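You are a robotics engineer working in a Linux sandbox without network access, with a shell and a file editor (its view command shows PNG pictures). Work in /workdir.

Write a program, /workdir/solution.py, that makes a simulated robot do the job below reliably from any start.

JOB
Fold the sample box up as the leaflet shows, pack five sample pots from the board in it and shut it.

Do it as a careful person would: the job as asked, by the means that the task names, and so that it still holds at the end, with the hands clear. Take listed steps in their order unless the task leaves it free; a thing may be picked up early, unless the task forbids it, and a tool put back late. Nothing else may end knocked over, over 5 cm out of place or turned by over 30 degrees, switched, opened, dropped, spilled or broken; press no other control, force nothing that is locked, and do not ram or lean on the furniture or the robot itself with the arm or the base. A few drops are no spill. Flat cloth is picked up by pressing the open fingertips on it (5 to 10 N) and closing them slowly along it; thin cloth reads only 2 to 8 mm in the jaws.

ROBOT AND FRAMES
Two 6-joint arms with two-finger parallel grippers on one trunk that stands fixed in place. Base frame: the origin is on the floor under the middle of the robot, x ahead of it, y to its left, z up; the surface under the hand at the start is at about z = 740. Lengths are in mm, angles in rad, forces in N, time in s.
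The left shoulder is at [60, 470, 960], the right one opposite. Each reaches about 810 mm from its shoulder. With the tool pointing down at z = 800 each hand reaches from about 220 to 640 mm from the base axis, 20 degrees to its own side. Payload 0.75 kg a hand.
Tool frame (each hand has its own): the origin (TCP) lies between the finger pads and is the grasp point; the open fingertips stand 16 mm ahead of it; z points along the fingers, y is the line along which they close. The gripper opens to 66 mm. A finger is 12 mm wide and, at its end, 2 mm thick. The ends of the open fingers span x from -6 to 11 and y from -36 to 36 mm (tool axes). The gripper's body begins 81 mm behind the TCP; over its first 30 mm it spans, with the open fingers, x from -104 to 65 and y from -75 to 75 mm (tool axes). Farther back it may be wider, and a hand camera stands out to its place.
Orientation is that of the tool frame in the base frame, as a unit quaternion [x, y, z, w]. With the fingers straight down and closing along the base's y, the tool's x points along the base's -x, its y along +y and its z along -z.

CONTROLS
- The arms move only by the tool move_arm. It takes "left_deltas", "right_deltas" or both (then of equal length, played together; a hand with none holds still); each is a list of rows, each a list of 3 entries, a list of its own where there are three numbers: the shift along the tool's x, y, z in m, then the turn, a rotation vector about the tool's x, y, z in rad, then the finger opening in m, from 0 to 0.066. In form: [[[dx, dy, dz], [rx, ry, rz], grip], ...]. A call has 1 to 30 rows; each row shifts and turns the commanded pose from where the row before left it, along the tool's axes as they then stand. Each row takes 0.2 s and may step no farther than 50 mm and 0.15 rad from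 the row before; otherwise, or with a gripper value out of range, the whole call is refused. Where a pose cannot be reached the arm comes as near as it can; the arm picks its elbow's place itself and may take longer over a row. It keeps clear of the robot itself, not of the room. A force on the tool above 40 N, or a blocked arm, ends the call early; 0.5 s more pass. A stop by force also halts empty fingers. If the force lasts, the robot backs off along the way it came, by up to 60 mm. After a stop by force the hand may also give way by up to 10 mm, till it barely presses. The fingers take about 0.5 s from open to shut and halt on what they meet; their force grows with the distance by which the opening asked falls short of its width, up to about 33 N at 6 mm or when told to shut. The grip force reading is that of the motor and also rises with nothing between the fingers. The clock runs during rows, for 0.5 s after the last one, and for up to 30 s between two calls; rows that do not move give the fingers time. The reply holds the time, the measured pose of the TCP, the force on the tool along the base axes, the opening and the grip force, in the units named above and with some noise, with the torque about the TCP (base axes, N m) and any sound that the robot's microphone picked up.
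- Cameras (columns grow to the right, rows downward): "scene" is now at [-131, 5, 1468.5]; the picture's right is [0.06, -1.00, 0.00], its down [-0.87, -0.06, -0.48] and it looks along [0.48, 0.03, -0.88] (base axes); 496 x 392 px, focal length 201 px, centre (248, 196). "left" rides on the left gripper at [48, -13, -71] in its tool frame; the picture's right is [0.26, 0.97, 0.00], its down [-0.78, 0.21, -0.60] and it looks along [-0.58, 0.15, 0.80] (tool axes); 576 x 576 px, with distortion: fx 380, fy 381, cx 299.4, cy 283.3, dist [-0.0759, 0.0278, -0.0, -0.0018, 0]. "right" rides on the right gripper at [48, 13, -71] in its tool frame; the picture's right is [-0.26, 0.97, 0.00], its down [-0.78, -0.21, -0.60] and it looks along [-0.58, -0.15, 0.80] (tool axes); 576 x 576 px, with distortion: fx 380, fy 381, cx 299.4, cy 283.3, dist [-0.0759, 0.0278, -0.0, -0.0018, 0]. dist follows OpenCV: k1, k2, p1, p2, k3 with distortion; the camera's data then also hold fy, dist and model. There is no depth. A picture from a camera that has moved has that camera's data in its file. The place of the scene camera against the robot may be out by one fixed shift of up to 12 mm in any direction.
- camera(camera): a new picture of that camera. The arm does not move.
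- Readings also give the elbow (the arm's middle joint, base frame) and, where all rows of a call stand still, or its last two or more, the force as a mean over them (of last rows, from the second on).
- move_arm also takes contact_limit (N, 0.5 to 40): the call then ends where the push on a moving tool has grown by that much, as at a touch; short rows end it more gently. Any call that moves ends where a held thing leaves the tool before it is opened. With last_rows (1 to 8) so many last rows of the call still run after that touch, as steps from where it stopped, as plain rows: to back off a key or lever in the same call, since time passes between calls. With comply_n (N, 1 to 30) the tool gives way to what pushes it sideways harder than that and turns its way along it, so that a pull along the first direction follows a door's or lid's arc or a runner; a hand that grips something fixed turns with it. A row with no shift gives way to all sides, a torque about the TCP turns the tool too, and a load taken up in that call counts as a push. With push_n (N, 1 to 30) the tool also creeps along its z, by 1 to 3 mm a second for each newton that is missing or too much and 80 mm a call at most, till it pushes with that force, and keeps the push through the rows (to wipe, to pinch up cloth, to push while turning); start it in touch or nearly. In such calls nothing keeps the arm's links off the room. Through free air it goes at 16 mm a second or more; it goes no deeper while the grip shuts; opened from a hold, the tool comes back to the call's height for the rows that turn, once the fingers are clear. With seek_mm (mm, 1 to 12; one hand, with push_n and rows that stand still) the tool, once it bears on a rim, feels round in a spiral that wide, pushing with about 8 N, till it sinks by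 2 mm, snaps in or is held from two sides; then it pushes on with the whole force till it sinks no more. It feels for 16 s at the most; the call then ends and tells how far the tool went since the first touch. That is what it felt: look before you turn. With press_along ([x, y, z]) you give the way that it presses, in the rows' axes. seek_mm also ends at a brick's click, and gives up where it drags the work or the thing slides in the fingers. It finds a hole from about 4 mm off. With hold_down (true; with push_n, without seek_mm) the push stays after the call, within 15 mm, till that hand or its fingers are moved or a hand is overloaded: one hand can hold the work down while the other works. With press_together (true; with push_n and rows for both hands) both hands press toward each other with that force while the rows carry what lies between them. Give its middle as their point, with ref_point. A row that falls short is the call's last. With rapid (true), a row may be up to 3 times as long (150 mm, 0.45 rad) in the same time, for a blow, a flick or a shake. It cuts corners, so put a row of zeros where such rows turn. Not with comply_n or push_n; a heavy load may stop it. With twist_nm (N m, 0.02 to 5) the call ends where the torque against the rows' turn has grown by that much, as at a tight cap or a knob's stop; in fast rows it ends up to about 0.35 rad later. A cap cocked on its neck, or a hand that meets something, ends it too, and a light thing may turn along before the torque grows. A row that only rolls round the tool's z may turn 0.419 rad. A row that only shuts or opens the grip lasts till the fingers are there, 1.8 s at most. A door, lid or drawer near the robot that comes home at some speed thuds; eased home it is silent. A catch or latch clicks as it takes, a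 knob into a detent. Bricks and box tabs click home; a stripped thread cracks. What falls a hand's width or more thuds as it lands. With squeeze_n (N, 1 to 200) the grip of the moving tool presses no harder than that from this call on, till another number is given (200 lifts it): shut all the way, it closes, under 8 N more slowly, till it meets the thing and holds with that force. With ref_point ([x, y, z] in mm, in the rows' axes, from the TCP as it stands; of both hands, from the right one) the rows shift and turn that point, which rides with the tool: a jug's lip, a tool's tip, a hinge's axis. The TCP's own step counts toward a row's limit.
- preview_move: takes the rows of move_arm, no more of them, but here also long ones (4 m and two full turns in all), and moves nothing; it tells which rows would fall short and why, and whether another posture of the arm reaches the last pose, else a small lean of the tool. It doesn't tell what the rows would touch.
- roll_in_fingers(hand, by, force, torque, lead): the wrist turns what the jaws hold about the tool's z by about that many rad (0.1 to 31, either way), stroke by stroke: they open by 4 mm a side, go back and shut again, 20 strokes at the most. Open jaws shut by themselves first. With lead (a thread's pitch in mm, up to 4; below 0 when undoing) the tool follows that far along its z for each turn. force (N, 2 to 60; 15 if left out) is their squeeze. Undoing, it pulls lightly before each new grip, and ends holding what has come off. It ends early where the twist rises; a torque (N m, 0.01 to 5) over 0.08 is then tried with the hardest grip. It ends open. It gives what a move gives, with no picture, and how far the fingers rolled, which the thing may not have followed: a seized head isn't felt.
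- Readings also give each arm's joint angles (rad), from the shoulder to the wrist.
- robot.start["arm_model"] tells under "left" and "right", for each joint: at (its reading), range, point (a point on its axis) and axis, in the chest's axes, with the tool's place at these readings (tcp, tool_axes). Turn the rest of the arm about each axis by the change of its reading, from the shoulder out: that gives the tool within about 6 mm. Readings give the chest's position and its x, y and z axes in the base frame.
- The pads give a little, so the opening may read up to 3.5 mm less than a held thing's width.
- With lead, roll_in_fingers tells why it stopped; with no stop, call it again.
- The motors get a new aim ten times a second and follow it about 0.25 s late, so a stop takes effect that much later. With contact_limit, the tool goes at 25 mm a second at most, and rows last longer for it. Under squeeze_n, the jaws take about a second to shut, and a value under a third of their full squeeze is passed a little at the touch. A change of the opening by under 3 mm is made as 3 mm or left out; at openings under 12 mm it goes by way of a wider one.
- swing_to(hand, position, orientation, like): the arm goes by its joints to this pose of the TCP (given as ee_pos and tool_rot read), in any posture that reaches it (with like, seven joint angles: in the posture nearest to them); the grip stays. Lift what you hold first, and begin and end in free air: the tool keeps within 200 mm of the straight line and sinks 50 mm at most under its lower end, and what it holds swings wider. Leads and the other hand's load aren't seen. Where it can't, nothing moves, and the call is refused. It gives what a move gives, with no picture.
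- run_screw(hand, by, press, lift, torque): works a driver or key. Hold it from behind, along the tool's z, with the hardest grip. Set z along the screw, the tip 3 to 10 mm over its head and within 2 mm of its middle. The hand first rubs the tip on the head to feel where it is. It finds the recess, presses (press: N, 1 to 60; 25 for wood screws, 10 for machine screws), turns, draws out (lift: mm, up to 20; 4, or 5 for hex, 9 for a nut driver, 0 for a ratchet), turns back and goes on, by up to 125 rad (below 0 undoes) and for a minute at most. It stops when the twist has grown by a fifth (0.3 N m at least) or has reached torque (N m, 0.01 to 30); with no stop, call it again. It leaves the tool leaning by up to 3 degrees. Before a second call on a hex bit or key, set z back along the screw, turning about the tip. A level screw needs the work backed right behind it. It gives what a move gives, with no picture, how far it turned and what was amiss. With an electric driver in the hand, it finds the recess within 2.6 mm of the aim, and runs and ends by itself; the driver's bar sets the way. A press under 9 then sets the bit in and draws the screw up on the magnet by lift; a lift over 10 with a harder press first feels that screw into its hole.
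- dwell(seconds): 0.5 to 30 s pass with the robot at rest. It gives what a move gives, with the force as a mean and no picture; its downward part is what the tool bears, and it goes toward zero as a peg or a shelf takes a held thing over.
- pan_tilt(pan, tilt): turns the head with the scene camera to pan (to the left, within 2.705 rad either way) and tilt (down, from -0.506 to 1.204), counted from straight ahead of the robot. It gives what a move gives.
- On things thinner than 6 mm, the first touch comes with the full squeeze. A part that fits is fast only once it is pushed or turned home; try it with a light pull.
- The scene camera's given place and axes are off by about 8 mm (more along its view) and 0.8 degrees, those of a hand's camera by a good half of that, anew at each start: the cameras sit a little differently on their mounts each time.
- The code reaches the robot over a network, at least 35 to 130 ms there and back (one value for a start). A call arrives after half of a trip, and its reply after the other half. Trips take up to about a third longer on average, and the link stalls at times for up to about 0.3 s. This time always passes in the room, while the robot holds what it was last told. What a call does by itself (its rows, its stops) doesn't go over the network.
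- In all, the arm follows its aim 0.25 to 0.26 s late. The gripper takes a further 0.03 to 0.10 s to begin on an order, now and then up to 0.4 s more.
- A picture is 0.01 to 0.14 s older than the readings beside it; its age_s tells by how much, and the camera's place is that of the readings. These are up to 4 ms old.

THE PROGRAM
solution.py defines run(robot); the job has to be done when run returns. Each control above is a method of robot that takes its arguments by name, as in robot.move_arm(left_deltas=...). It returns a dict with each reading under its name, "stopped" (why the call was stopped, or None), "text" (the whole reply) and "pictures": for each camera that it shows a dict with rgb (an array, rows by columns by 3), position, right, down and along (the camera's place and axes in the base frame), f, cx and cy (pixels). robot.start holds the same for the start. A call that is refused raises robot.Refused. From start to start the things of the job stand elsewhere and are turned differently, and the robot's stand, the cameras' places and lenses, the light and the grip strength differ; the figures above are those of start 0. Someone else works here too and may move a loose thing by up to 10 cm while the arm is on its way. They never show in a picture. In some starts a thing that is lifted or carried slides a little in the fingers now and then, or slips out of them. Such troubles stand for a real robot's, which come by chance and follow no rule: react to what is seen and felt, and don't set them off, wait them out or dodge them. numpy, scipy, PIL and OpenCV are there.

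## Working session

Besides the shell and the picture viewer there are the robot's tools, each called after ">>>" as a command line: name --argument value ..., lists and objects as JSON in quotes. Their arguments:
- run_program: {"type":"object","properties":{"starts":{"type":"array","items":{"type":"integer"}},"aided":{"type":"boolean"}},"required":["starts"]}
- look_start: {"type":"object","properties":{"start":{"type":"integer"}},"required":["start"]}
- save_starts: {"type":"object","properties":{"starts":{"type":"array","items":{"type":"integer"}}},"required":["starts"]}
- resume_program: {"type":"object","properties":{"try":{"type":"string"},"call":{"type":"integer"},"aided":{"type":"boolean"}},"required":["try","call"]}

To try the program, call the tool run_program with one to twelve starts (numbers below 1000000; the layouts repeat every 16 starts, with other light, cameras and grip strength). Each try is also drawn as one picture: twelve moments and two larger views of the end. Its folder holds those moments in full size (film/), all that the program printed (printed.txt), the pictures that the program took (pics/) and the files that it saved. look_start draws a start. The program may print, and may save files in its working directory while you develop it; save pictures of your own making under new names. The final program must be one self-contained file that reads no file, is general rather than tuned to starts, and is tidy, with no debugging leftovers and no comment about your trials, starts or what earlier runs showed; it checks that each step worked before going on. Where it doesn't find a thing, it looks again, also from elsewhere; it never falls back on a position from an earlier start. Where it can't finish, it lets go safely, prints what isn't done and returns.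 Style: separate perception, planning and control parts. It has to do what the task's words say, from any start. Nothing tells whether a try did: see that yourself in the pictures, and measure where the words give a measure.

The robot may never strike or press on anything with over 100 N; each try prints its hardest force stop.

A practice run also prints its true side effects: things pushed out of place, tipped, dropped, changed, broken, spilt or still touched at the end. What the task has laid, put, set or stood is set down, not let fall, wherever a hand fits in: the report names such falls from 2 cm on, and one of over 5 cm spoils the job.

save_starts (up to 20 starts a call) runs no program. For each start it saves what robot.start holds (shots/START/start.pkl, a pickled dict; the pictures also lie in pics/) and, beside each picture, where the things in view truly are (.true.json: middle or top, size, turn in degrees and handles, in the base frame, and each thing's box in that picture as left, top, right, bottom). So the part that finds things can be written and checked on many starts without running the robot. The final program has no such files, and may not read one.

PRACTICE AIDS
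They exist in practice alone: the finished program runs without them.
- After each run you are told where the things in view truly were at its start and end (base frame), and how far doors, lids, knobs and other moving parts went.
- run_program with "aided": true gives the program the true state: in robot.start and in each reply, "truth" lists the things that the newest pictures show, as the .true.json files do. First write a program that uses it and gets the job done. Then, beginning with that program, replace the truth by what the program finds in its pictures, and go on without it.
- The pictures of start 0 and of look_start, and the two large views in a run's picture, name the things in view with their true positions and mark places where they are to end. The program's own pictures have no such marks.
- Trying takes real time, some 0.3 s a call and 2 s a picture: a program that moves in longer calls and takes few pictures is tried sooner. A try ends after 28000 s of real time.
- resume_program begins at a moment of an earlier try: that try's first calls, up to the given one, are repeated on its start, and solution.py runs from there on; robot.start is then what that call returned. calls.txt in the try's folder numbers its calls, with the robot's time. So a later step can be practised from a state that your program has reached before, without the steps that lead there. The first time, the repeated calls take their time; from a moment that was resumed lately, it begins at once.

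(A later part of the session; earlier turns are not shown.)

```bash
cd /workdir && sed -n 420,790p src/c_plan.py
```

```text
                   'press': pressed, 'leave': pressed.onward(20 * Z, 4) + pressed.shifted(20 * Z).onward(60 * Z, 20)}
        ways.append(Way(strokes, FRONT, ({'back wall': 90, 'lid': 65},), cost=abs(lean) / 5, leading=LID))
    return tuple(ways)


@functools.cache
def lid_ways():
    """Ways for the hand behind: one finger sweeps back wall and lid over, and the other ends as a stop behind the wall."""
    ways, walls, slopes = [], ramp(40, 90, 5), ramp(90, 32, 4)
    rising = np.r_[vectors(0, [235, 225, 210], [100, 102, 105]), vectors(0, 74 + 170 * cosd(walls), CARD / 2 + 170 * sind(walls))]
    points = np.r_[rising, lid_top(slopes, np.interp(slopes, [32, 60, 90], [56, 110, 121]))]
    tilts = np.r_[np.full(len(rising), 20), np.interp(slopes, [32, 60], [36, 20])]
    gaps = np.r_[np.linspace(20, FULL_GAP, len(rising)), np.full(len(slopes), FULL_GAP)]
    behind = vectors(0, [79, 76, 74, 73.5], 40)
    _, across, up = (lid_top(32, 54) - behind).T
    for flip, lean in itertools.product((1, -1), (0, -15, 15, -28, 28)):
        sweep = Stroke.of_tip(points, hand_rot(90, tilts, lean, flip), gaps, -flip)
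        stop = Stroke.of_tip(behind, hand_rot(90, np.degrees(np.arctan2(up, -across)), lean, flip), np.hypot(across, up), flip)
        strokes = {'descend': sweep[[0] * 5].shifted(vectors(0, 0, np.linspace(100, 0, 5))), 'sweep': sweep + stop,
                   'leave': stop.onward(12 * Y, 4) + stop.shifted(12 * Y).onward(70 * Z, 18)}
        ways.append(Way(strokes, (), ({}, {'back wall': 90}, SHUT), cost=abs(lean) / 5, leading=LID, partners=tuck_ways()))
    return tuple(ways)


SHUT = dict.fromkeys(LID, 90.0)
BACK_REST = 50.0
HOLD_SPOTS = {'base': grid([-50, -25, 0, 25, 50], [30, 48], [CARD]), 'wall top': grid([-80, -40, 0, 40, 80], [-70.5], [52.4])}


def hold_spots(way):
    return np.concatenate([spots for name, spots in HOLD_SPOTS.items() if name in way.held_on])


def plan_hold(hand, world, way, others):
    """The best pose in which a hand can press the box on the table while the other hand takes its way."""
    spots = hold_spots(way)
    spot, lean, roll = grid(np.arange(len(spots)), [0, 15, 28, 36, 44], [0, 45, 90, 135, 180, -135, -90, -45]).T
    points = world.box.frame.out(spots[spot.astype(int)])
    poses = Stroke.of_tip(points, leaning(hand, points, lean, roll))
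    joints = solve_arm(hand, poses.tcp, poses.rot)
    spare, cost = joint_room(hand, joints), lean / 8 + np.linalg.norm(spots, axis=1)[spot.astype(int)] / 40 + np.abs(joints[:, 5])
    for stage in (*way.stages, None):
        left = np.flatnonzero(spare >= 0)
        if not len(left):
            return None, -np.inf
        balls = Arm(hand, joints[left]).balls(0.0)
        spare[left] = np.minimum(spare[left], room_between(balls, others) if stage is None else ball_room(balls, world.bent(stage), way.held_on))
    best = np.argmax(np.where(spare >= 0, np.minimum(spare, AMPLE) - cost, -np.inf))
    return (poses[int(best)], spare[best]) if spare[best] >= 0 else (None, -np.inf)


def rim_room(world, stages):
    """The mm that the moving panels have to spare from the other things while they pass through these stages."""
    rim = np.concatenate([world.box.bent(stage).rim(25, stage) for stage in stages])
    rim = rim[rim[:, 2] > TABLE_Z + 2 * CARD]
    return min(solid.distance(rim).min() for solid in world.fixtures()) - BODY_MARGIN if len(rim) else np.inf


def partner_room(plan, world, others):
    """The mm that the hand with this plan has to spare, from the other arm as well."""
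    if plan is None:
        return -np.inf
    path = plan.way.outline.placed(world.box.frame)
    balls = Arm(plan.hand, solve_arm(plan.hand, path.tcp, path.rot)).balls(path.gap)
    return min(plan.merit + plan.way.cost, room_between(balls, others).min() + HAND_MARGIN / 2)


def choose(ways, world, enough=np.inf, hands=HANDS):
    """The best plan that these ways offer where the box now is, or the first with enough room; None if there is none."""
    ranked, box_room = [], rim_room(world, ways[0].stages)
    for way, hand in itertools.product(ways, hands) if box_room >= 0 else ():
        path = way.outline.placed(world.box.frame)
        joints = solve_arm(hand, path.tcp, path.rot)
        spare = min(joint_room(hand, joints).min(), box_room, AMPLE, *-3 * TABLE.distance(path.tip[path.tip[:, 2] < TABLE_Z + 5]))
        if spare >= 0 and np.abs(np.diff(joints, axis=0)).max() < np.pi:
            ranked.append((spare - way.cost, spare, way, hand, joints))
    best, partners = None, {}
    for merit, spare, way, hand, joints in sorted(ranked, key=lambda entry: -entry[0]):
        if best and (best.merit >= merit or best.merit + best.way.cost >= enough):
            break
        balls, hold = Arm(hand, joints).balls(way.outline.gap), None
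        spare = min(spare, *(ball_room(balls, world.bent(stage), way.touching, way.leading).min() for stage in way.stages))
        if way.held_on and spare >= 0:
            hold, hold_room = plan_hold(OTHER[hand], world, way, balls)
            spare = min(spare, hold_room)
        if way.partners and spare >= 0:
            if hand not in partners:
                partners[hand] = choose(way.partners, world, enough, [OTHER[hand]])
            spare = min(spare, partner_room(partners[hand], world, Arm(hand, joints[-5]).balls(FULL_GAP)))
        if spare >= 0 and (not best or spare - way.cost > best.merit):
            best = Plan(way, hand, spare - way.cost, hold, partners.get(hand))
    return best


# ======================================================================================================================
# Planning: where the box has to stand for a step, and how it gets there
# ======================================================================================================================

MAP_CORNER, MAP_CELL, MAP_SIZE = np.array([-150.0, -700.0]), 5.0, np.array([250, 350])
YAW_TO_MM, PASSING_ROOM, GOOD_ROOM, HOLDER_REACH, FAR_AWAY = 3.0, 14.0, 8.0, 700.0, (5000, 0, 0)
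REACH_RADII, REACH_YAWS = np.arange(100, 900, 20.0), np.arange(-180, 181, 7.5)


def thinned(points, spacing):
    """One low and one high point, at most, of each square of this size."""
    return points[np.unique(np.c_[np.round(points[:, :2] / spacing), points[:, 2] > 20], axis=0, return_index=True)[1]]


class Floor:
    """Where on the table the box has room in its present shape, and the shortest ways to there."""

    def __init__(self, world, may_turn):
        cells = MAP_CORNER + MAP_CELL * grid(*map(np.arange, MAP_SIZE))
        layers = [np.min([solid.distance(vectors(*cells.T, TABLE_Z + height)) for solid in world.fixtures()], axis=0)
                  for height in (2, 40)]
        self.map = np.reshape(layers, (2, *MAP_SIZE))
        self.rim = thinned(world.box.frame.into(world.box.rim(20)), 14)
        here, self.step = world.box.place, 15.0 if may_turn else 6.0
        axes = [now + self.step * np.arange(min(0, np.ceil((low - now) / self.step)), max(0, (high - now) // self.step) + 1)
                for now, (low, high) in zip(here, [(280, 660), (-150, 600)])]
        axes.append(here[2] + np.arange(0, 360 if may_turn else 1, self.step / YAW_TO_MM))
        self.places = grid(*axes)
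        self.start = int(np.argmin(np.linalg.norm(self.places - here, axis=1)))
        self.room, overhang = self.survey(self.rim, self.places)
        toll = (1 + np.maximum(PASSING_ROOM - self.room, 0) / 2 + np.maximum(30 - self.room, 0) / 30 + overhang / 100
                + np.maximum(GOOD_ROOM - reach_at(grip_ways(world.box), self.places), 0))
        self.lengths, self.before = dijkstra(self.link(list(map(len, axes)), toll), directed=False, indices=self.start,
                                             return_predecessors=True)

    def work_room(self, box, way, places):
        """For each place, a guess at the room that the raised panels and the hand leave in a step."""
        rim = box.frame.into(np.concatenate([box.bent(stage).rim(25, stage) for stage in way.stages]))
        wrists = way.outline.tcp - 90 * way.outline.rot[..., 2]
        return np.minimum(self.survey(thinned(rim[rim[:, 2] > 20], 20), places)[0] - BODY_MARGIN,
                          self.survey(thinned(wrists, 30), places)[0] - 35)

    def survey(self, rim, places):
        """For each place, the mm between points of the box and the other things, and how far they overhang the table."""
        rooms, overhangs = [], []
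        for some in np.array_split(places, len(places) // 4000 + 1):
            points = rim[:, :2] @ np.swapaxes(turn(2, some[:, 2])[:, :2, :2], 1, 2) + some[:, None, :2]
            cells = np.clip(np.round((points - MAP_CORNER) / MAP_CELL).astype(int), 0, MAP_SIZE - 1)
            rooms.append(self.map[(rim[:, 2] > 20).astype(int), cells[..., 0], cells[..., 1]].min(-1, initial=99))
            overhangs.append((np.abs(points - TABLE.frame.origin[:2]) - TABLE.half[:2]).max((1, 2), initial=0))
        return np.concatenate(rooms), np.concatenate(overhangs)

    def link(self, shape, toll):
        free, nodes = self.room >= min(self.room[self.start] - 2, 1), np.arange(len(toll)).reshape(shape)
        pairs = [(nodes[1:], nodes[:-1], 1), (nodes[:, 1:], nodes[:, :-1], 1), (nodes[1:, 1:], nodes[:-1, :-1], 1.4),
                 (nodes[1:, :-1], nodes[:-1, 1:], 1.4), (nodes, np.roll(nodes, 1, axis=2), 1)]
        one, other, length = (np.concatenate([np.broadcast_to(pair[i], pair[0].shape).ravel() for pair in pairs]) for i in range(3))
        kept = free[one] & free[other]
        return coo_matrix(((self.step * length * (toll[one] + toll[other]) / 2)[kept], (one[kept], other[kept])), (len(toll),) * 2)

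    def path_to(self, node):
        """Places from where the box is to one of the places, in as few straight legs as leave it the room."""
        nodes = [node]
        while nodes[0] != self.start:
            nodes.insert(0, self.before[nodes[0]])
        corners, scale = self.places[nodes], np.array([1, 1, YAW_TO_MM])
        corners[:, 2] = np.unwrap(corners[:, 2], period=360)
        path, first = [corners[:1]], 0
        while first < len(nodes) - 1:
            for last in range(len(nodes) - 1, first, -1):
                leg = ramp(corners[first] * scale, corners[last] * scale, 12) / scale
                if self.survey(self.rim, leg)[0].min() >= min(self.room[nodes[first:last + 1]].min(), PASSING_ROOM) - 1:
                    break
            path.append(leg)
            first = last
        return np.concatenate(path)


@functools.cache
def reach_table(ways):
    """The room that an arm has in the best of these ways, by distance and yaw of the box as seen from its shoulder."""
    places = grid(SHOULDER['left'][0] + REACH_RADII, SHOULDER['left'][1:2], REACH_YAWS)
    rots, origins = turn(2, places[:, 2:]), vectors(places[:, :1], places[:, 1:2], TABLE_Z)
    best = np.full(len(places), -40.0)
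    for way in sorted(ways, key=lambda way: way.cost):
        marks, chosen = np.c_[way.outline.tcp, 200 * way.outline.rot.reshape(-1, 9)], [0]
        for _ in range(6):
            chosen.append(np.argmax(cdist(marks, marks[chosen]).min(-1)))
        poses, open_ = way.outline[sorted(chosen)], best < AMPLE - way.cost
        joints = solve_arm('left', rotate(rots[open_], poses.tcp) + origins[open_], rots[open_] @ poses.rot)
        spare = np.where(np.ptp(joints[..., 3:], axis=1).max(-1) < 3.6, joint_room('left', joints).min(-1), -40)
        best[open_] = np.maximum(best[open_], np.minimum(spare, 2 * AMPLE) - way.cost)
    return best.reshape(len(REACH_RADII), -1)


def reach_at(ways, places, hands=HANDS):
    """A quick guess at the merit of the best plan for each of many places of the box."""
    best = np.full(len(places), -np.inf)
    for hand in hands:
        x, y = (places[:, :2] - SHOULDER[hand][:2]).T
        at = [(np.hypot(x, y) - REACH_RADII[0]) / np.diff(REACH_RADII)[0],
              (wrap(places[:, 2] - np.degrees(np.arctan2(y, x))) - REACH_YAWS[0]) / np.diff(REACH_YAWS)[0]]
        merit = map_coordinates(reach_table(ways), at, order=1, mode='nearest')
        if ways[0].held_on:
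            spots = hold_spots(ways[0])[:, :2] @ np.swapaxes(turn(2, places[:, 2])[:, :2, :2], 1, 2) + places[:, None, :2]
            merit = np.minimum(merit, HOLDER_REACH - np.linalg.norm(spots - SHOULDER[OTHER[hand]][:2], axis=-1).min(-1))
        if ways[0].partners:
            merit = np.minimum(merit, reach_at(ways[0].partners, places, [OTHER[hand]]))
        best = np.maximum(best, merit)
    return best


def plan_station(world, agenda, tries=60):
    """A path to the place from which most of the coming steps can be done. The agenda lists groups of steps in order."""
    def worth(merits):
        total, onward, merits = 0.0, True, iter(merits)
        for group in agenda:
            group = np.array([next(merits) for _ in group])
            total = total + onward * (np.clip(group / GOOD_ROOM, 0, 1) * (1 + np.clip(group, 0, AMPLE) / 100)).sum(0)
            onward = onward & (group >= GOOD_ROOM).all(0)
        return total

    floor, steps = Floor(world, bool(world.box.raised_solids())), sum(agenda, [])
    nodes = np.flatnonzero(np.isfinite(floor.lengths))
    places, tolls = floor.places[nodes], floor.lengths[nodes] / 1500 + np.maximum(1 - floor.room[nodes] / PASSING_ROOM, 0)
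    guesses, stages = [], itertools.accumulate((step.result for step in steps), Box.bent, initial=world.box)
    for step, box in zip(steps, stages):
        guesses.append(np.minimum(reach_at(step.ways, places), floor.work_room(box, step.ways[0], places)))
    guesses = np.array(guesses)
    hopes, best, best_worth = np.where(worth(guesses) > 0, worth(guesses) - tolls, -np.inf), None, -np.inf
    for attempt in range(tries):
        at = np.argmax(hopes)
        if hopes[at] <= best_worth + attempt / tries:
            break
        merits, there = np.full(len(steps), -1.0), world.at(places[at])
        for number, step in enumerate(steps):
            hoped = np.r_[merits[:number], guesses[number:, at]]
            if worth(hoped) > worth(np.r_[merits[:number], -1, hoped[number + 1:]]):
                plan = choose(step.ways, there, AMPLE - 5)
                merits[number] = max(plan.merit, 0.5) if plan else -1
            there = there.bent(step.result)
        if worth(merits) > 0 and worth(merits) - tolls[at] > best_worth:
            best, best_worth = nodes[at], worth(merits) - tolls[at]
        apart = np.hypot(np.linalg.norm(places[:, :2] - places[at, :2], axis=1), YAW_TO_MM * wrap(places[:, 2] - places[at, 2]))
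        hopes -= (hopes[at] - worth(merits) + tolls[at]) * np.exp(-(apart / 70) ** 2)
        hopes[apart < 25] = -np.inf
    return None if best is None else floor.path_to(best)


def plan_slide(world, path):
    """The hold with which the box can be moved farthest along a path, and the part of the path that it allows."""
    best, rots = (1, np.inf, None), turn(2, path[:, 2])
    for way, hand in itertools.product(grip_ways(world.box), HANDS):
        held = way.strokes['hold'][-1].placed(way.frame)
        joints = solve_arm(hand, rotate(rots, held.tcp) + vectors(*path[:, :2].T, TABLE_Z), rots @ held.rot)
        spare = np.where(np.abs(np.diff(joints, axis=0, prepend=joints[:1])).max(-1) < 0.6, joint_room(hand, joints), -1)
        if spare[:2].min() < 0 or not choose([way], world.at(path[0]), hands=[hand]):
            continue
        spare = np.minimum(spare, ball_room(Arm(hand, joints).balls(34.0), world.at(FAR_AWAY)))
        for count in range(np.argmax(np.r_[spare, -1] < 0), 1, -1):
            merit = min(spare[:count].min(), AMPLE) - way.cost
            if (count, merit) > best[:2] and choose([way], world.at(path[count - 1]), hands=[hand]):
                best = (count, merit, Plan(way, hand, merit))
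    return best[2], path[:best[0]]


@dataclass
class Step:
    """A step of the folding: the panels that it moves, the angles at which it leaves them, and the least that will do."""
    name: str
    kind: str
    panels: tuple
    result: dict
    least: dict

    @property
    def ways(self):
        for_panel = {'flap': flap_ways, 'ear': ear_ways, 'wall': wall_ways}
        if self.kind in for_panel:
            return for_panel[self.kind](self.panels[0])
        return {'front': front_ways, 'back': back_ways, 'lid': lid_ways}[self.kind]()

    def holds(self, box):
        return all(box.angles[name] >= least for name, least in self.least.items())


def flap_step(name, angle):
    return Step(name, 'flap', (name,), {name: angle}, {name: angle - 15})


FOLDING = [[flap_step(name, 86.0) for name in SIDES],
           [Step(name, 'ear', (name,), {name: 85.0, PANELS[name].parent: 80.0}, {name: 76}) for name in PANELS if 'ear' in name],
           [Step(f'{name} upright', 'wall', (name,), {name: 85.0}, {name: 78}) for name in SIDES],
           [Step('front wall', 'front', ('front wall', 'inner wall'), ROLLED, dict.fromkeys(FRONT[:3], 78))],
           [flap_step('left lid wing', 100.0), flap_step('right lid wing', 100.0), flap_step('lid flap', 66.0)],
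           [Step('back wall', 'back', ('back wall', 'lid'), {'back wall': 41.0, 'lid': 2.0}, {'back wall': 30})]]
CLOSING = [[Step('lid', 'lid', ('back wall', 'lid', 'lid flap'), SHUT, {'back wall': 80, 'lid': 80})]]


# ======================================================================================================================
# Planning: the pots
# ======================================================================================================================

POT_SPOTS = np.array([(-52, 27), (52, 27), (0, 0), (-52, -27), (52, -27)], float)
GRIP_HEADINGS, GRIP_LEANS = np.arange(-180, 180, 15.0), np.array([0.0, -12, 12, -24, 24, -34, 34])
GRIP_HEIGHT, HOVER, RELEASE_GAP = 18.0, 80.0, 49.0


@dataclass
class Carry:
    """A hand, the feet of a pot before and after it is carried, and the poses of the hand as seen from each."""
    hand: str
    start: np.ndarray
    goal: np.ndarray
    pick: Stroke
    place: Stroke
    merit: float


def pot_grips(gap):
    headings, leans = grid(GRIP_HEADINGS, GRIP_LEANS).T
    return Stroke.of_pads(GRIP_HEIGHT * Z, hand_rot(headings, 0, leans), gap)


def rate_grips(hand, foot, gap, world):
    """The merit of each grip on a pot that stands here, by heading and lean."""
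    grips = pot_grips(gap).shifted(foot)
    joints = solve_arm(hand, grips.tcp + np.linspace(0, HOVER, 3)[:, None, None] * Z, grips.rot)
    spare = np.where(np.ptp(joints, axis=0).max(-1) < 1, joint_room(hand, joints).min(0), -1)
    reached = spare >= 0
    if reached.any():
        spare[reached] = np.minimum(spare[reached], ball_room(Arm(hand, joints[:, reached]).balls(gap), world).min(0))
    merit = np.where(spare >= 0, np.minimum(spare, AMPLE) - np.abs(joints[0, :, 5]), -np.inf)
    return merit.reshape(len(GRIP_HEADINGS), -1) - np.abs(GRIP_LEANS) / 4


def plan_carry(hand, world, start, goal):
    """The pot keeps upright if the hand leans alike at both ends."""
    world = world.without(start)
    picks, places = rate_grips(hand, start, FULL_GAP, world), rate_grips(hand, goal, RELEASE_GAP, world)
    merits = np.minimum(picks.max(0), places.max(0))
    lean = int(np.argmax(merits))
    pick, place = (int(np.argmax(rated[:, lean])) * len(GRIP_LEANS) + lean for rated in (picks, places))
    return Carry(hand, start, goal, pot_grips(FULL_GAP)[pick], pot_grips(RELEASE_GAP)[place], merits[lean])


def plan_packing(world):
    """The next carry: of a pot into the box, or else to a free place where the arm nearer to the box can take it over."""
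    def distance(hand, point):
        return np.linalg.norm(point[:2] - SHOULDER[hand][:2])

    free = [world.box.frame.out([*spot, CARD]) for spot in POT_SPOTS
            if all(np.linalg.norm(spot - taken) > 2 * POT_RADIUS + 3 for taken in world.packed)]
    near, far = sorted(HANDS, key=lambda hand: distance(hand, world.box.frame.origin))
    pots, fallback = sorted(world.pots, key=lambda pot: distance(near, pot)), []
    for hand, pot in itertools.product((near, far), pots):
        for goal in sorted(free, key=lambda goal: -distance(OTHER[hand], goal)):
            fallback.append(plan_carry(hand, world, pot, goal))
            if fallback[-1].merit >= GOOD_ROOM:
                return fallback[-1]
    solids = [*world.fixtures()[2:], *world.box.solids().values()]
    stops = [world.foot(x, y) for x, y in grid(np.arange(270, 600, 25.0), np.arange(-200, 250, 25.0))]
    stops = [stop for stop in stops if min(solid.distance(stop + 10 * Z) for solid in solids) > 2.6 * POT_RADIUS
             and np.ptp([world.foot(*stop[:2] + 1.3 * POT_RADIUS * way)[2] for way in grid((-1, 1), (-1, 1))]) == 0]
    for stop in sorted(stops, key=lambda stop: max(distance(hand, stop) for hand in HANDS))[:12] if pots else ():
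        onward = max((plan_carry(near, world, stop, goal).merit for goal in free), default=-np.inf)
        relay = plan_carry(far, world, pots[0], stop)
        fallback.append(replace(relay, merit=min(relay.merit, onward)))
        if fallback[-1].merit >= GOOD_ROOM:
            break
    best = max(fallback, key=lambda carry: carry.merit, default=None)
    return best if best and np.isfinite(best.merit) else None
```

```bash
cd /workdir && cat src/d_control.py; cat dev/h.py dev/full.py
```

```text
# ======================================================================================================================
# Control
# ======================================================================================================================

SAG = np.array([0.0, 2.1, 2.0, 6.0, 3.0, 0.0]) / 1000
FRICTION = np.array([0.3, 5.6, 4.5, 2.3, 3.3, 2.5]) / 1000
FRICTION_PER_LOAD = np.array([0.0, 1.0, 1.0, 5.0, 3.0, 0.0]) / 1000
ROW_SHIFT, ROW_TURN, ROW_JOINT, ROWS_PER_CALL, MOST_PAUSES, MOST_ERROR = 42.0, 0.14, 0.17, 30, 8, 9.0


@dataclass
class Servo:
    """What is known of one arm: the joint angles ordered and aimed at, and the way that each joint last went."""
    ordered: np.ndarray
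    aim: np.ndarray
    grip: float
    drift: np.ndarray = field(default_factory=lambda: np.zeros(6))
    in_step: bool = False


class Rig:
    """Moves the soft arms to true poses, allowing for their calibration, sag, friction and load."""

    def __init__(self, robot):
        self.robot, self.reading, self.clicks = robot, robot.start, 0
        self.calibration = first_calibrations(robot.start)
        self.servo = {hand: Servo(self.read_joints(hand), self.read_joints(hand), self.gap(hand)) for hand in HANDS}

    def forget_calibration(self):
        self.calibration = first_calibrations(self.robot.start)

    def read_joints(self, hand):
        return read_joints(self.reading, hand)

    def joints(self, hand):
        return self.read_joints(hand) + self.calibration[hand].joints

    def gap(self, hand):
        return read_gap(self.reading, hand)

    def balls(self, hand):
        return Arm(hand, self.joints(hand)).balls(self.gap(hand))[None]

    def force(self, hand):
        return np.array(self.reading[hand + '_ft_force'], float)

    def torque(self, hand):
        return np.array(self.reading[hand + '_torque'], float)

    def pose(self, hand, side=0):
        """Where the hand truly is, as a stroke of one pose."""
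        arm, gap = Arm(hand, self.joints(hand)), self.gap(hand)
        tip = arm.tcp + self.calibration[hand].shift + arm.rot @ fingertip(arm.rot, side, gap)
        return Stroke.of_tip(tip, arm.rot, gap, side, self.servo[hand].grip)

    def locate(self, hand, stroke):
        """Where the point of the hand truly is that the stroke's last pose has as its tip."""
        now = self.pose(hand)
        return now.tcp[0] + now.rot[0] @ stroke.rot[-1].T @ (stroke.tip[-1] - stroke.tcp[-1])

    def within_reach(self, hand, stroke):
        return joint_room(hand, solve_arm(hand, stroke.tcp - self.calibration[hand].shift, stroke.rot)) > -15

    def follow(self, hand, stroke, **options):
        """Plays a stroke; tells whether it ran to its end."""
        calibration = self.calibration[hand]
        if not self.within_reach(hand, stroke).all():
            raise Trouble(f'a pose is beyond the reach of the {hand} arm')
        joints = solve_arm(hand, stroke.tcp - calibration.shift, stroke.rot)
        load = Arm(hand, joints).torques(stroke.tip - calibration.shift, stroke.force)
        return self.follow_joints(hand, joints, stroke.grip, load, **options)

    def follow_joints(self, hand, joints, grips, load=0.0, carrying=False, **options):
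        """Unless a thing is being carried, it is no reason to stop that the fingers lose touch."""
        servo, other = self.servo[hand], self.servo[OTHER[hand]]
        orders, grips = self.orders_for(hand, joints, load), np.broadcast_to(grips, len(joints))
        done, pauses = 0, 0
        while done < len(orders):
            rows, served, kept = [], [], other.ordered
            for number in range(done, len(orders)):
                more = self.rows_between(hand, servo.ordered, orders[number], grips[number])
                if len(rows) + len(more) > ROWS_PER_CALL and rows:
                    break
                rows, served = rows + more, served + [number] * len(more)
                servo.ordered, servo.grip = orders[number], float(grips[number])
            done = served[-1] + 1
            if not self.call('move_arm', **{hand + '_deltas': rows}, **options):
                row, pauses = re.search(r'row (\d+).*left the tool', self.reading['stopped']), pauses + 1
                if carrying or not row or pauses > MOST_PAUSES:
                    return False
                self.restore(OTHER[hand], kept)
                done = min(served[int(row[1]) - 1] + 1, len(orders) - 1)
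        return True

    def orders_for(self, hand, joints, load):
        servo, aims = self.servo[hand], joints - self.calibration[hand].joints
        weights = Arm(hand, joints).weight_torques()
        orders = aims + load / JOINT_STIFFNESS - SAG * weights
        for aim, order, weight in zip(aims, orders, weights):
            servo.drift, servo.aim = np.clip(servo.drift + (aim - servo.aim) / 0.004, -1, 1), aim
            order += servo.drift * (FRICTION + FRICTION_PER_LOAD * np.abs(weight))
        return np.clip(orders, JOINT_RANGE[:, 0] + 0.002, JOINT_RANGE[:, 1] - 0.002)

    def restore(self, hand, order):
        """Gives a hand back the order that a stop has taken from it."""
        servo = self.servo[hand]
        rows, servo.ordered = self.rows_between(hand, servo.ordered, order, servo.grip), order
        self.call('move_arm', **{hand + '_deltas': rows})

    @staticmethod
    def rows_between(hand, start, end, grip):
        for count in itertools.count(max(1, int(np.ceil(np.abs(end - start).max() / ROW_JOINT)))):
            arm = Arm(hand, np.linspace(start, end, count + 1))
            back = np.swapaxes(arm.rot[:-1], 1, 2)
            shifts, turns = rotate(back, np.diff(arm.tcp, axis=0)), to_rotvec(back @ arm.rot[1:])
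            if np.linalg.norm(shifts, axis=1).max() <= ROW_SHIFT and np.linalg.norm(turns, axis=1).max() <= ROW_TURN:
                return [[list(shift / 1000), list(by), float(grip) / 1000] for shift, by in zip(shifts, turns)]

    def call(self, control, **arguments):
        try:
            self.reading = getattr(self.robot, control)(**arguments)
        except self.robot.Refused as refusal:
            for hand in HANDS:
                self.lose_step(hand)
            raise Trouble(f'{control} was refused: {refusal}') from None
        self.clicks += str(self.reading.get('heard')).count('click')
        if self.reading['stopped']:
            for hand in HANDS:
                self.lose_step(hand)
        return not self.reading['stopped']

    def lose_step(self, hand):
        """After a stop the robot holds the arm where it is, without pushing; its aim is no longer known exactly."""
        servo, joints = self.servo[hand], self.read_joints(hand)
        servo.ordered, servo.in_step = joints - SAG * Arm(hand, self.joints(hand)).weight_torques(), False

    def regain_step(self, hand):
        """In free air, sets the robot's aim to the one on record, which rows can only change by steps."""
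        servo = self.servo[hand]
        if not servo.in_step:
            arm = Arm(hand, servo.ordered)
            servo.in_step = self.call('swing_to', hand=hand, position=arm.tcp.tolist(),
                                      orientation=Rotation.from_matrix(arm.rot).as_quat().tolist())

    def move(self, hand, stroke, **options):
        if not self.follow(hand, stroke, **options):
            raise Trouble(f'the {hand} hand was stopped: {self.reading["stopped"]}')

    def wait(self, seconds):
        self.call('dwell', seconds=seconds)

    def touch(self, hand, stroke):
        """Follows a stroke that ends on a level surface, and sets the hand's height by it; tells the error found."""
        calibration = self.calibration[hand]
        self.move(hand, stroke)
        error = self.locate(hand, stroke)[2] - stroke.tip[-1, 2]
        if abs(error) > MOST_ERROR:
            raise Trouble(f'the {hand} hand has not come down where it should')
        calibration.shift, self.servo[hand].aim = calibration.shift - Z * error, self.read_joints(hand)
        return error

    def press(self, hand, pose, newtons):
        """Feels for the level surface that the pose names, from just above it, and presses a fingertip on it."""
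        calibration, shift = self.calibration[hand], self.calibration[hand].shift
        try:
            error = self.touch(hand, pose[[0] * 3].shifted(vectors(0, 0, [6, 3, 1])) + pose.pushing(-3 * Z))
            error += self.touch(hand, pose[[0, 0]].pushing(-newtons * Z))
            if abs(error) > MOST_ERROR or self.force(hand)[2] < newtons / 4:
                raise Trouble(f'the {hand} hand does not press where it should')
        except Trouble:
            calibration.shift = shift
            raise

    def picture(self, camera):
        self.wait(0.5)
        reply = self.robot.camera(camera=camera)
        return View(camera, reply['pictures'][camera], self.reading, self.calibration)


# ---- development harness ----
import pickle,glob,io,time,os,traceback
np.set_printoptions(precision=1,suppress=True,linewidth=220)
G=globals()
import builtins,sys
OUT=[]
def print(*a,**k):
    OUT.append(' '.join(map(str,a)))
    if LOUD: builtins.print(*a,**k)
LOUD=False
def fail():
    t=traceback.format_exc(limit=-3);OUT.append(t);builtins.print(' | '.join(l.strip() for l in t.split('\n') if l.strip().startswith(('File','<','T','V','I','K','A','N')))[-400:])
class Pk(pickle.Pickler):
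    def persistent_id(s,o):
        if isinstance(o,type) and G.get(o.__name__) is o and o.__module__==Trouble.__module__: return o.__name__
        if isinstance(o,Spy): return 'ROBOT'
class Up(pickle.Unpickler):
    robot=None
    def persistent_load(s,n): return s.robot if n=='ROBOT' else G[n]
def dumps(o): f=io.BytesIO();Pk(f).dump(o);return f.getvalue()
def loads(b,robot=None): u=Up(io.BytesIO(b));u.robot=robot;return u.load()
def ab(k): return ''.join(w[0] for w in k.split()).upper() if k!='lid' else 'LID'
class Spy:
    def __init__(s,robot):
        s.r,s.Refused,s.start,s.truth,s.n=robot,robot.Refused,robot.start,{},0;s.log=[];s.take(robot.start)
    def take(s,r):
        pots=[t for t in r.get('truth') or [] if t['name']=='sample pot' and 'centre' in t]
        if pots: s.truth['pots']=pots
        for t in r.get('truth') or []: s.truth[t['name'].replace('sample box ','')]=t
        s.time=r.get('time',getattr(s,'time',0));s.last=r
    def __getattr__(s,k):
        f=getattr(s.r,k)
        def g(**kw):
            r=f(**kw);s.n+=1;s.take(r)
            s.log.append(f"{s.n} {k} "+' '.join(f"{h[0]} {np.round(r[h+'_ee_pos'],1)} F{np.round(r[h+'_ft_force'])} g{r[h+'_finger_gap']}" for h in HANDS if h+'_deltas' in kw)+f" {len(kw.get('left_deltas',kw.get('right_deltas',[])))}")
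            if r.get('stopped') and 'left the tool' not in r['stopped']: print('\n'.join('      '+l for l in s.log[-3:]))
            if r.get('stopped'): print('   STOP',s.n,k,r['stopped'][:90])
            snd=[l for l in r.get('text','').split('\n') if re.search('click|sound|hear|thud|crack|microph',l)]
            if snd: print('   SOUND',s.n,snd,[k for k in r if re.search('sound|hear|mic',k)])
            if 'short' in r.get('text',''): print('   SHORT',s.n,[l for l in r['text'].split('\n') if 'short' in l][0][:160])
            return r
        return g
    def box(s):
        t=s.truth['sample box'];return Box(*t['centre'][:2],t['yaw'],{n:s.truth.get(n,{}).get('now',0.) for n in list(PANELS)[1:]})
LAST={}
def show(b):
    ch={k:a for k,a in b.angles.items() if abs(a-LAST.get(k,0))>1.5};LAST.update(ch)
    return f"{b.x:.0f},{b.y:.0f},{b.yaw:.0f} "+' '.join(f'{ab(k)}:{a:.0f}' for k,a in ch.items())
class Dev(Job):
    cheat=False;quiet=False;film=();false_alarm=False
    def __init__(s,robot,prev=None):
        s.spy=Spy(robot);s.marks={};s.looks=[];s.stage=None;s.extra={}
        if not robot.start.get('time',1)>0: Job.__init__(s,s.spy)
        else:
            for f in sorted(glob.glob('/workdir/runs/*/marks.pkl'))[::-1]:
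                s.marks=pickle.load(open(f,'rb'))
                if any(abs(v[0]-robot.start['time'])<.35 for v in s.marks.values()): print(f);break
            else: raise Trouble('no mark')
            s.stage=min(list(s.marks)[::-1],key=lambda k:abs(s.marks[k][0]-robot.start['time']));t,s.spy.n,b=s.marks[s.stage]
            print('resume',s.stage,t,robot.start['time']);st,T=loads(b,s.spy);s.__dict__.update(st);s.spy.truth={**T,**s.spy.truth}
            s.marks={k:v for k,v in s.marks.items() if v[0]<=t}
    def state(s): return {k:v for k,v in s.__dict__.items() if k not in('spy','marks','looks','stage')}
    def mark(s,name):
        while name in s.marks: name+="'"
        r=s.rig.reading;s.rig.reading={k:v for k,v in r.items() if k!='pictures'}
        s.marks[name]=(s.spy.time,s.spy.n,dumps((s.state(),s.spy.truth)));s.rig.reading=r
        print(f'== {name} call {s.spy.n} t {s.spy.time:.0f}',show(s.spy.box()) if 'sample box' in s.spy.truth else '')
    def do(s,name,f,*a):
        if name in s.marks: return
        f(*a);s.mark(name)
    def note(s,tag,*v):
        if not s.quiet: print('  ',tag,*[x if isinstance(x,str) else np.round(x,1) for x in v],'|',show(s.spy.box()) if 'sample box' in s.spy.truth else '')
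    def tip(s,tag,hand,side=0):
        F=s.spy.box().frame;p=s.rig.pose(hand,side);s.note(f'{tag} {hand[0]}',F.into(p.tip[0]),s.rig.force(hand)@F.rot,s.rig.gap(hand))
    def trace(s,tag,hand,stroke,parts=1,**kw):
        for rows in np.array_split(np.arange(len(stroke)),parts):
            part=stroke[rows];s.rig.move(hand,part,**kw);F=s.world.box.frame
            s.note(tag,F.into(part.tip[-1]).round(),'err',(s.rig.locate(hand,part)-part.tip[-1])@F.rot,'F',(s.rig.force(hand)@F.rot).round(),s.rig.gap(hand))
            if s.film: s.spy.camera(camera=hand);print('      ',' '.join(f'{ab(k)} {s.spy.box().frame.into(s.spy.truth[k]["centre"]).round()}' for k in s.film))
    def sight(s,view,reach=0,sweep=0,in_doubt=(),held=()):
        aided='sample box' in s.spy.truth
        s.looks.append(dumps(dict(n=s.spy.n,world=s.world,reach=reach,in_doubt=in_doubt,truth=s.spy.box() if aided else None,views=[packview(view)])))
        b,share=Job.sight(s,view,reach,sweep,in_doubt,held)
        if aided:
            t=s.spy.box();d=b.place-t.place;d[2]=wrap(d[2])
            print('   fit',s.spy.n,view.camera[0],reach,f'{share:.2f}',d,' '.join(f'{ab(k)}:{a-t.angles[k]:+.0f}' for k,a in b.angles.items() if abs(a-t.angles[k])>6))
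        else: print('   fit',s.spy.n,view.camera[0],reach,f'{share:.2f}',b.place)
        return b,share
    def mark_before(s,plan,step):
        print('  plan',step.name,plan.hand,round(plan.merit),plan.way.cost);s.mark('before '+step.name)
    def carry(s,plan):
        print('  carry',plan.hand,plan.start.round(),plan.goal.round(),round(plan.merit),'lean',np.degrees(np.arccos(-plan.pick.rot[0,2,2])).round())
        Job.carry(s,plan);s.mark('pot')
    def work(s):
        if s.world is None: s.survey();s.mark('survey')
        s.fold(FOLDING,CLOSING)
        if 'pots' not in s.done: s.pack()
        s.fold(CLOSING)
    def save(s):
        open('out.txt','w').write('\n'.join(OUT)+'\n');open('log.txt','w').write('\n'.join(s.spy.log));pickle.dump(s.marks,open('marks.pkl','wb'));pickle.dump(s.looks,open('looks.pkl','wb'))
def packview(v):
    d=dict(v.__dict__);d['tones']=cv2.imencode('.jpg',np.clip(np.exp(v.tones)-10,0,255).round().astype(np.uint8),[1,97,cv2.IMWRITE_JPEG_SAMPLING_FACTOR,cv2.IMWRITE_JPEG_SAMPLING_FACTOR_444])[1];d['blind']=np.packbits(v.blind);return d
def unpackview(d):
    v=View.__new__(View);v.__dict__.update(d);v.tones=np.log(cv2.imdecode(d['tones'],1).astype(np.float32)+10);v.blind=np.unpackbits(d['blind'])[:v.tones[...,0].size].reshape(v.tones.shape[:2])>0;return v
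MOST_TROUBLES=6
def run(robot):
    j=Dev(robot);t=time.time()
    try: j.work();j.stand_clear()
    except Exception: fail()
    finally:
        builtins.print(len(j.done),'done',j.troubles,'troubles',j.left_undone()[:1],f'{time.time()-t:.0f}s');j.save()
```

```bash
cd /workdir && sed -n 1,300p src/e_job.py
```

```text
# ======================================================================================================================
# The job: looking after the world
# ======================================================================================================================

WELL_SEEN, SEEN, MOVED = 0.6, 0.45, 15.0


class Astray(Trouble):
    """A thing is not where it was; nothing has been touched."""


class Bench:
    """Keeps the picture of the world up to date, and moves the hands about in it."""

    def __init__(self, robot):
        self.rig, self.world, self.false_alarm = Rig(robot), None, False

    def travel(self, hand, joints, grip, laden=False):
        rig = self.rig
        rig.regain_step(hand)
        route = plan_travel(hand, rig.joints(hand), joints, max(grip, rig.gap(hand)), self.world, rig.balls(OTHER[hand]), laden)
        if not rig.follow_joints(hand, route, grip, carrying=laden):
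            raise Trouble(f'the {hand} arm was stopped on its way: {rig.reading["stopped"]}')

    def park(self, hand):
        if np.abs(self.rig.joints(hand) - park_joints(hand))[:3].max() > 0.1:
            self.travel(hand, park_joints(hand), self.rig.servo[hand].grip)

    def reach(self, hand, stroke, laden=False):
        """Travels to where a stroke begins."""
        joints = solve_arm(hand, stroke.tcp[0] - self.rig.calibration[hand].shift, stroke.rot[0])
        self.travel(hand, joints, stroke.grip[0], laden)

    def withdraw(self, hand):
        """Wherever a hand is at work, it opens a little and draws back along its fingers."""
        rig = self.rig
        now, gap = rig.pose(hand), rig.gap(hand)
        if now.tip[0, 2] < TABLE_Z + 180 and now.rot[0, 2, 2] < 0:
            gaps = np.minimum(gap + np.array([3, 6, 10, 14, 18]), FULL_GAP)
            opened = replace(now[[0] * 5], gap=gaps, grip=gaps).shifted(vectors(0, 0, [0, 1, 2, 3, 4]))
            away = opened + opened.onward(80 * unit(Z - now.rot[0, :, 2]), 12)
            rig.follow(hand, away[:max(1, np.argmin(np.r_[rig.within_reach(hand, away), False]))])

    def view(self, hand, points, distance, taken=()):
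        rig = self.rig
        joints = plan_view(hand, rig.calibration[hand].seat, points, distance, self.world, rig.balls(OTHER[hand]),
                           rig.joints(hand), taken)
        if joints is None:
            raise Trouble(f'the {hand} camera cannot be brought over the place')
        self.travel(hand, joints, FULL_GAP)
        return rig.picture(hand)

    def survey(self):
        """Finds all things, and calibrates arms and cameras on the flat blank, which must lie still meanwhile."""
        rig = self.rig
        for hand in HANDS:
            rig.regain_step(hand)
            rig.follow_joints(hand, park_joints(hand)[None], FULL_GAP)
        for pan in (None, None, 0.25, -0.2, 0.0):
            if pan is not None:
                rig.call('pan_tilt', pan=pan, tilt=1.05)
            rig.forget_calibration()
            scene = rig.picture('scene')
            blank = find_blank(scene)
            self.world = blank and find_world(scene, blank.box)
            if self.world and self.calibrate_on(blank, scene):
                scene = rig.picture('scene')
                box, share = fit_box(scene, blank.box, ())
                self.note('survey', share, apart(box, blank.box))
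                self.world = find_world(scene, blank.box)
                if self.world and share > SEEN and apart(box, blank.box) < 5:
                    return
        raise Trouble('the blank and the board are not to be found')

    def calibrate_on(self, blank, scene):
        views = [scene]
        for hand in HANDS:
            taken = []
            for distance in (330, 260, 260, 300):
                view = self.view(hand, blank.box.rim(50), distance, taken)
                if not taken:
                    find_mount(view)
                taken.append(view)
                if match_view(view, blank, self.world.fixtures()) > WELL_SEEN:
                    views.append(view)
                    calibrate(views, blank)
            self.park(hand)
            self.note('views', len(views))
            if sum(view.camera == hand for view in views) < 3:
                return False
        return True

    def sight(self, view, reach=0, sweep=0, in_doubt=(), held=()):
        screens = [*self.world.screens(), *held]
        if reach:
            return find_box(view, self.world.box, screens, reach, sweep, in_doubt)
        return fit_box(view, self.world.box, screens)

    def look(self, in_doubt=()):
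        """Finds the box anew, and the angles of the panels in doubt; gives the last view and the box as seen in it."""
        hand = min(HANDS, key=lambda hand: np.linalg.norm(SHOULDER[hand] - self.world.box.frame.origin))
        taken, sights = [], []
        self.park(OTHER[hand])
        while len(sights) < (3 if in_doubt else 1):
            missed = len(taken) - len(sights)
            if missed > 3:
                raise Trouble('the box is not to be seen as it should be')
            if missed % 2 and not sights:
                self.park(hand)
                box, share = self.sight(self.rig.picture('scene'), 130 * (missed + 1) / 2, 60 * missed, in_doubt)
                self.world = self.world.at(box.place) if share > SEEN else self.world
            taken.append(self.view(hand, self.world.box.rim(50), 350, taken))
            box, share = self.sight(taken[-1], 54, 24, in_doubt)
            if share > WELL_SEEN - 0.04 * missed:
                sights.append((taken[-1], box))
                self.world = self.world.at(box.place)
        self.world = self.world.bent(find_angles(sights, self.world.screens(), in_doubt))
        return sights[-1]

    def take_stock(self, false_pots=()):
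        """Finds the pots anew: in the box, then in the scene, then with the hands' cameras from all over the table."""
        def add(view, middle, reach):
            for x, y, _ in find_pots(view, middle, reach, CARD * 2, 0.5):
                known = [*self.world.pots, *false_pots]
                if (len(self.world.pots) + len(self.world.packed) < POT_COUNT and self.world.may_stand(x, y)
                        and all(np.hypot(x - other[0], y - other[1]) > POT_RADIUS for other in known)):
                    self.world.pots.append(self.world.foot(x, y))

        view, frame = self.look()[0], self.world.box.frame
        packed = [frame.into(foot)[:2] for foot in find_pots(view, frame.origin[:2], (100, 100), CARD) if self.world.in_box(foot)]
        self.world = replace(self.world, pots=[], packed=packed)
        for hand in HANDS:
            self.park(hand)
        scene = self.rig.picture('scene')
        self.world.board = refind_board(scene, self.world.board)
        add(scene, *SEARCHED)
        for x, y in [self.world.board[:2], frame.origin[:2], *grid((330, 560), (-200, 50, 300, 520))]:
            if len(self.world.pots) + len(self.world.packed) >= POT_COUNT:
                break
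            hand = 'left' if y > 0 else 'right'
            self.park(OTHER[hand])
            add(self.view(hand, vectors(*(grid((-90, 90), (-90, 90)) + (x, y)).T, TABLE_Z), 350), (x, y), (190, 190))
        self.note('stock', len(self.world.pots), len(self.world.packed))


# ======================================================================================================================
# The job: the steps
# ======================================================================================================================

SETTING_TIME, ONE_CARD, DOUBLE_WALL, JAMMED, POT_HELD = 6.0, (1.0, 5.0), (6.5, 13.0), 22.0, (32.0, 46.0)


class Hands(Bench):
    """Does single steps as they were planned, and feels whether they work."""

    def placed(self, plan):
        frame = self.world.box.frame @ plan.way.frame
        return {name: stroke.placed(frame) for name, stroke in plan.way.strokes.items()}

    def confirm(self, hand, held=()):
        """From where the hand is, and past what it holds, sees that the box is still there, and just where."""
        view = self.rig.picture(hand)
        box, share = self.sight(view, held=held)
        if share < WELL_SEEN:
            box, share = max((box, share), self.sight(view, 40, 16, held=held), key=lambda found: found[1])
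        excused, self.false_alarm = self.false_alarm, False
        if share >= SEEN and apart(box, self.world.box) < 2 * MOVED:
            self.world = self.world.at(box.place)
        elif not excused:
            raise Astray('the box is not where it was')

    def begin(self, plan, first='descend'):
        """Brings the hands to their work, and gives the strokes for where the box is then seen to be."""
        rig, other = self.rig, OTHER[plan.hand]
        self.park(other)
        self.reach(plan.hand, self.placed(plan)[first])
        if plan.hold:
            self.reach(other, plan.hold.shifted(70 * Z))
        self.confirm(plan.hand)
        if plan.hold:
            rig.move(other, plan.hold.shifted(70 * Z).onward(-58 * Z, 20))
            rig.press(other, plan.hold, 20)
        return self.placed(plan)

    def let_go(self, plan):
        if plan.hold:
            self.rig.move(OTHER[plan.hand], plan.hold + plan.hold.onward(70 * Z, 15))
            self.park(OTHER[plan.hand])

    def expect(self, hand, least, most, complaint):
        self.note(complaint[:14], self.rig.gap(hand))
        if not least <= self.rig.gap(hand) <= most:
            raise Trouble(complaint)

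    def level(self, plan, strokes):
        """Seats one fingertip after the other; gives the strokes, turned by as much as the hand was out of level."""
        rig, hand = self.rig, plan.hand
        axis = (self.world.box.frame @ plan.way.frame).rot[:, 1]
        rig.move(hand, strokes['descend'])
        for _ in range(3):
            rig.press(hand, strokes['outer seat'], SEAT_PUSH)
            bias = -rig.touch(hand, strokes['inner seat']) / SEAT_LEVER
            self.note('seat', np.degrees(bias))
            strokes = {name: stroke.turned(from_rotvec(bias * axis)) for name, stroke in strokes.items()}
            if abs(np.degrees(bias)) < SEAT_ROCK / 2:
                return strokes
        raise Trouble('the fingers do not come to stand level')

    def pump(self, hand, pinch, rock, ease, squeeze):
        """One lift of a flap; tells whether its edge stayed on the finger."""
        self.rig.move(hand, pinch, squeeze_n=squeeze)
        pinched = self.rig.gap(hand)
        self.rig.move(hand, rock)
        self.rig.wait(1.5)
        held = self.rig.gap(hand) > rock.grip[-1] + 2.5
        self.note('rock', pinched - pinch.gap[-1], self.rig.gap(hand) - rock.gap[-1])
        self.rig.move(hand, ease)
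        return held

    def prise(self, plan, strokes, angle):
        """Lifts a flap off the table, from the angle that it has."""
        lifts = sum(name.startswith('pinch') for name in strokes)
        lower = from_rotvec(np.radians(-0.5) * (self.world.box.frame @ plan.way.frame).rot[:, 1])
        for number in range(np.searchsorted([*FLAP_LIFTS[1:], FLAP_LIFTS[-1] + 14], angle + 3), lifts):
            pinch, rock, ease = (strokes[f'{name} {number}'] for name in ('pinch', 'rock', 'ease'))
            if not (self.pump(plan.hand, pinch, rock, ease, 12 if number else 16) or number
                    or self.pump(plan.hand, pinch.turned(lower), rock.turned(lower), ease, 18)):
                raise Trouble('the edge keeps slipping off the finger')

    def fold_flap(self, plan, step):
        rig, hand = self.rig, plan.hand
        strokes = self.level(plan, self.begin(plan))
        self.prise(plan, strokes, self.world.box.angles[step.panels[0]])
        rig.move(hand, strokes['fork'])
        rig.move(hand, strokes['shut'], squeeze_n=25)
        self.expect(hand, *ONE_CARD, 'the flap is not between the fingers')
        rig.move(hand, strokes['fold'])
        rig.wait(SETTING_TIME)
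        self.expect(hand, *ONE_CARD, 'the flap has left the fingers')
        rig.move(hand, strokes['return'])
        if 'crease' in strokes:
            rig.move(hand, strokes['part'])
            rig.press(hand, strokes['anchor'], 18)
            rig.move(hand, strokes['crease'], squeeze_n=25)
            rig.wait(SETTING_TIME)
            self.note('peak')
        rig.move(hand, strokes['leave'])

    def fold_ear(self, plan, step):
        rig, hand = self.rig, plan.hand
        strokes = self.begin(plan)
        first = int(np.searchsorted([end - 25 for _, _, end, _ in EAR_SWEEPS[:-1]], self.world.box.angles[step.panels[0]]))
        for sweep in range(first, len(EAR_SWEEPS)):
            if sweep == first:
                rig.move(hand, strokes[f'anchor {sweep}'][[0] * 3].shifted(vectors(0, 0, [75, 45, 15])))
            rig.press(hand, strokes[f'anchor {sweep}'], 16)
            rig.move(hand, strokes[f'sweep {sweep}'], squeeze_n=20)
            rig.wait(SETTING_TIME / (len(EAR_SWEEPS) - sweep))
            self.expect(hand, ONE_CARD[0], JAMMED, 'the ear has not come along')
            rig.move(hand, strokes[f'return {sweep}'])

    def fold_wall(self, plan, step):
        rig, hand = self.rig, plan.hand
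        strokes = self.begin(plan)
        rig.move(hand, strokes['descend'] + strokes['hold'], squeeze_n=25)
        self.expect(hand, *ONE_CARD, 'the wall is not between the fingers')
        rig.move(hand, strokes['leave'])

    def fold_front(self, plan, step):
        """Goes on from where the three panels of the front wall stand."""
        rig, hand = self.rig, plan.hand
        wall, top, inner = (self.world.box.angles[name] for name in FRONT[:3])
        flat = wall < 25 and top == 0
        strokes = self.begin(plan, 'descend' if flat else 'enter')
        if flat:
            strokes = self.level(plan, strokes)
            self.prise(plan, strokes, inner)
            rig.move(hand, strokes['stand'])
            rig.wait(SETTING_TIME / 2)
            self.note('stood')
        rig.move(hand, strokes['sink' if flat else 'enter'])
        if top == 0:
            rig.move(hand, strokes['clamp'], squeeze_n=200)
            self.expect(hand, *ONE_CARD, 'the inner wall is not between the fingers')
            rig.move(hand, strokes['twist'])
            rig.wait(SETTING_TIME)
            self.expect(hand, ONE_CARD[0], DOUBLE_WALL[0], 'the inner wall has left the fingers')
            self.world = self.world.bent({'wall top': rest_angle(90)})
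            rig.move(hand, strokes['part'])
        self.roll_over(hand, strokes)
        self.let_go(plan)

    def roll_over(self, hand, strokes):
        """Takes the inner wall down over the ears, and works it lower till its tabs click."""
        rig, clicks = self.rig, self.rig.clicks
        rig.move(hand, strokes['rear'] + strokes['roll'], squeeze_n=200)
        self.note('rolled')
        rig.move(hand, strokes['squeeze'])
```

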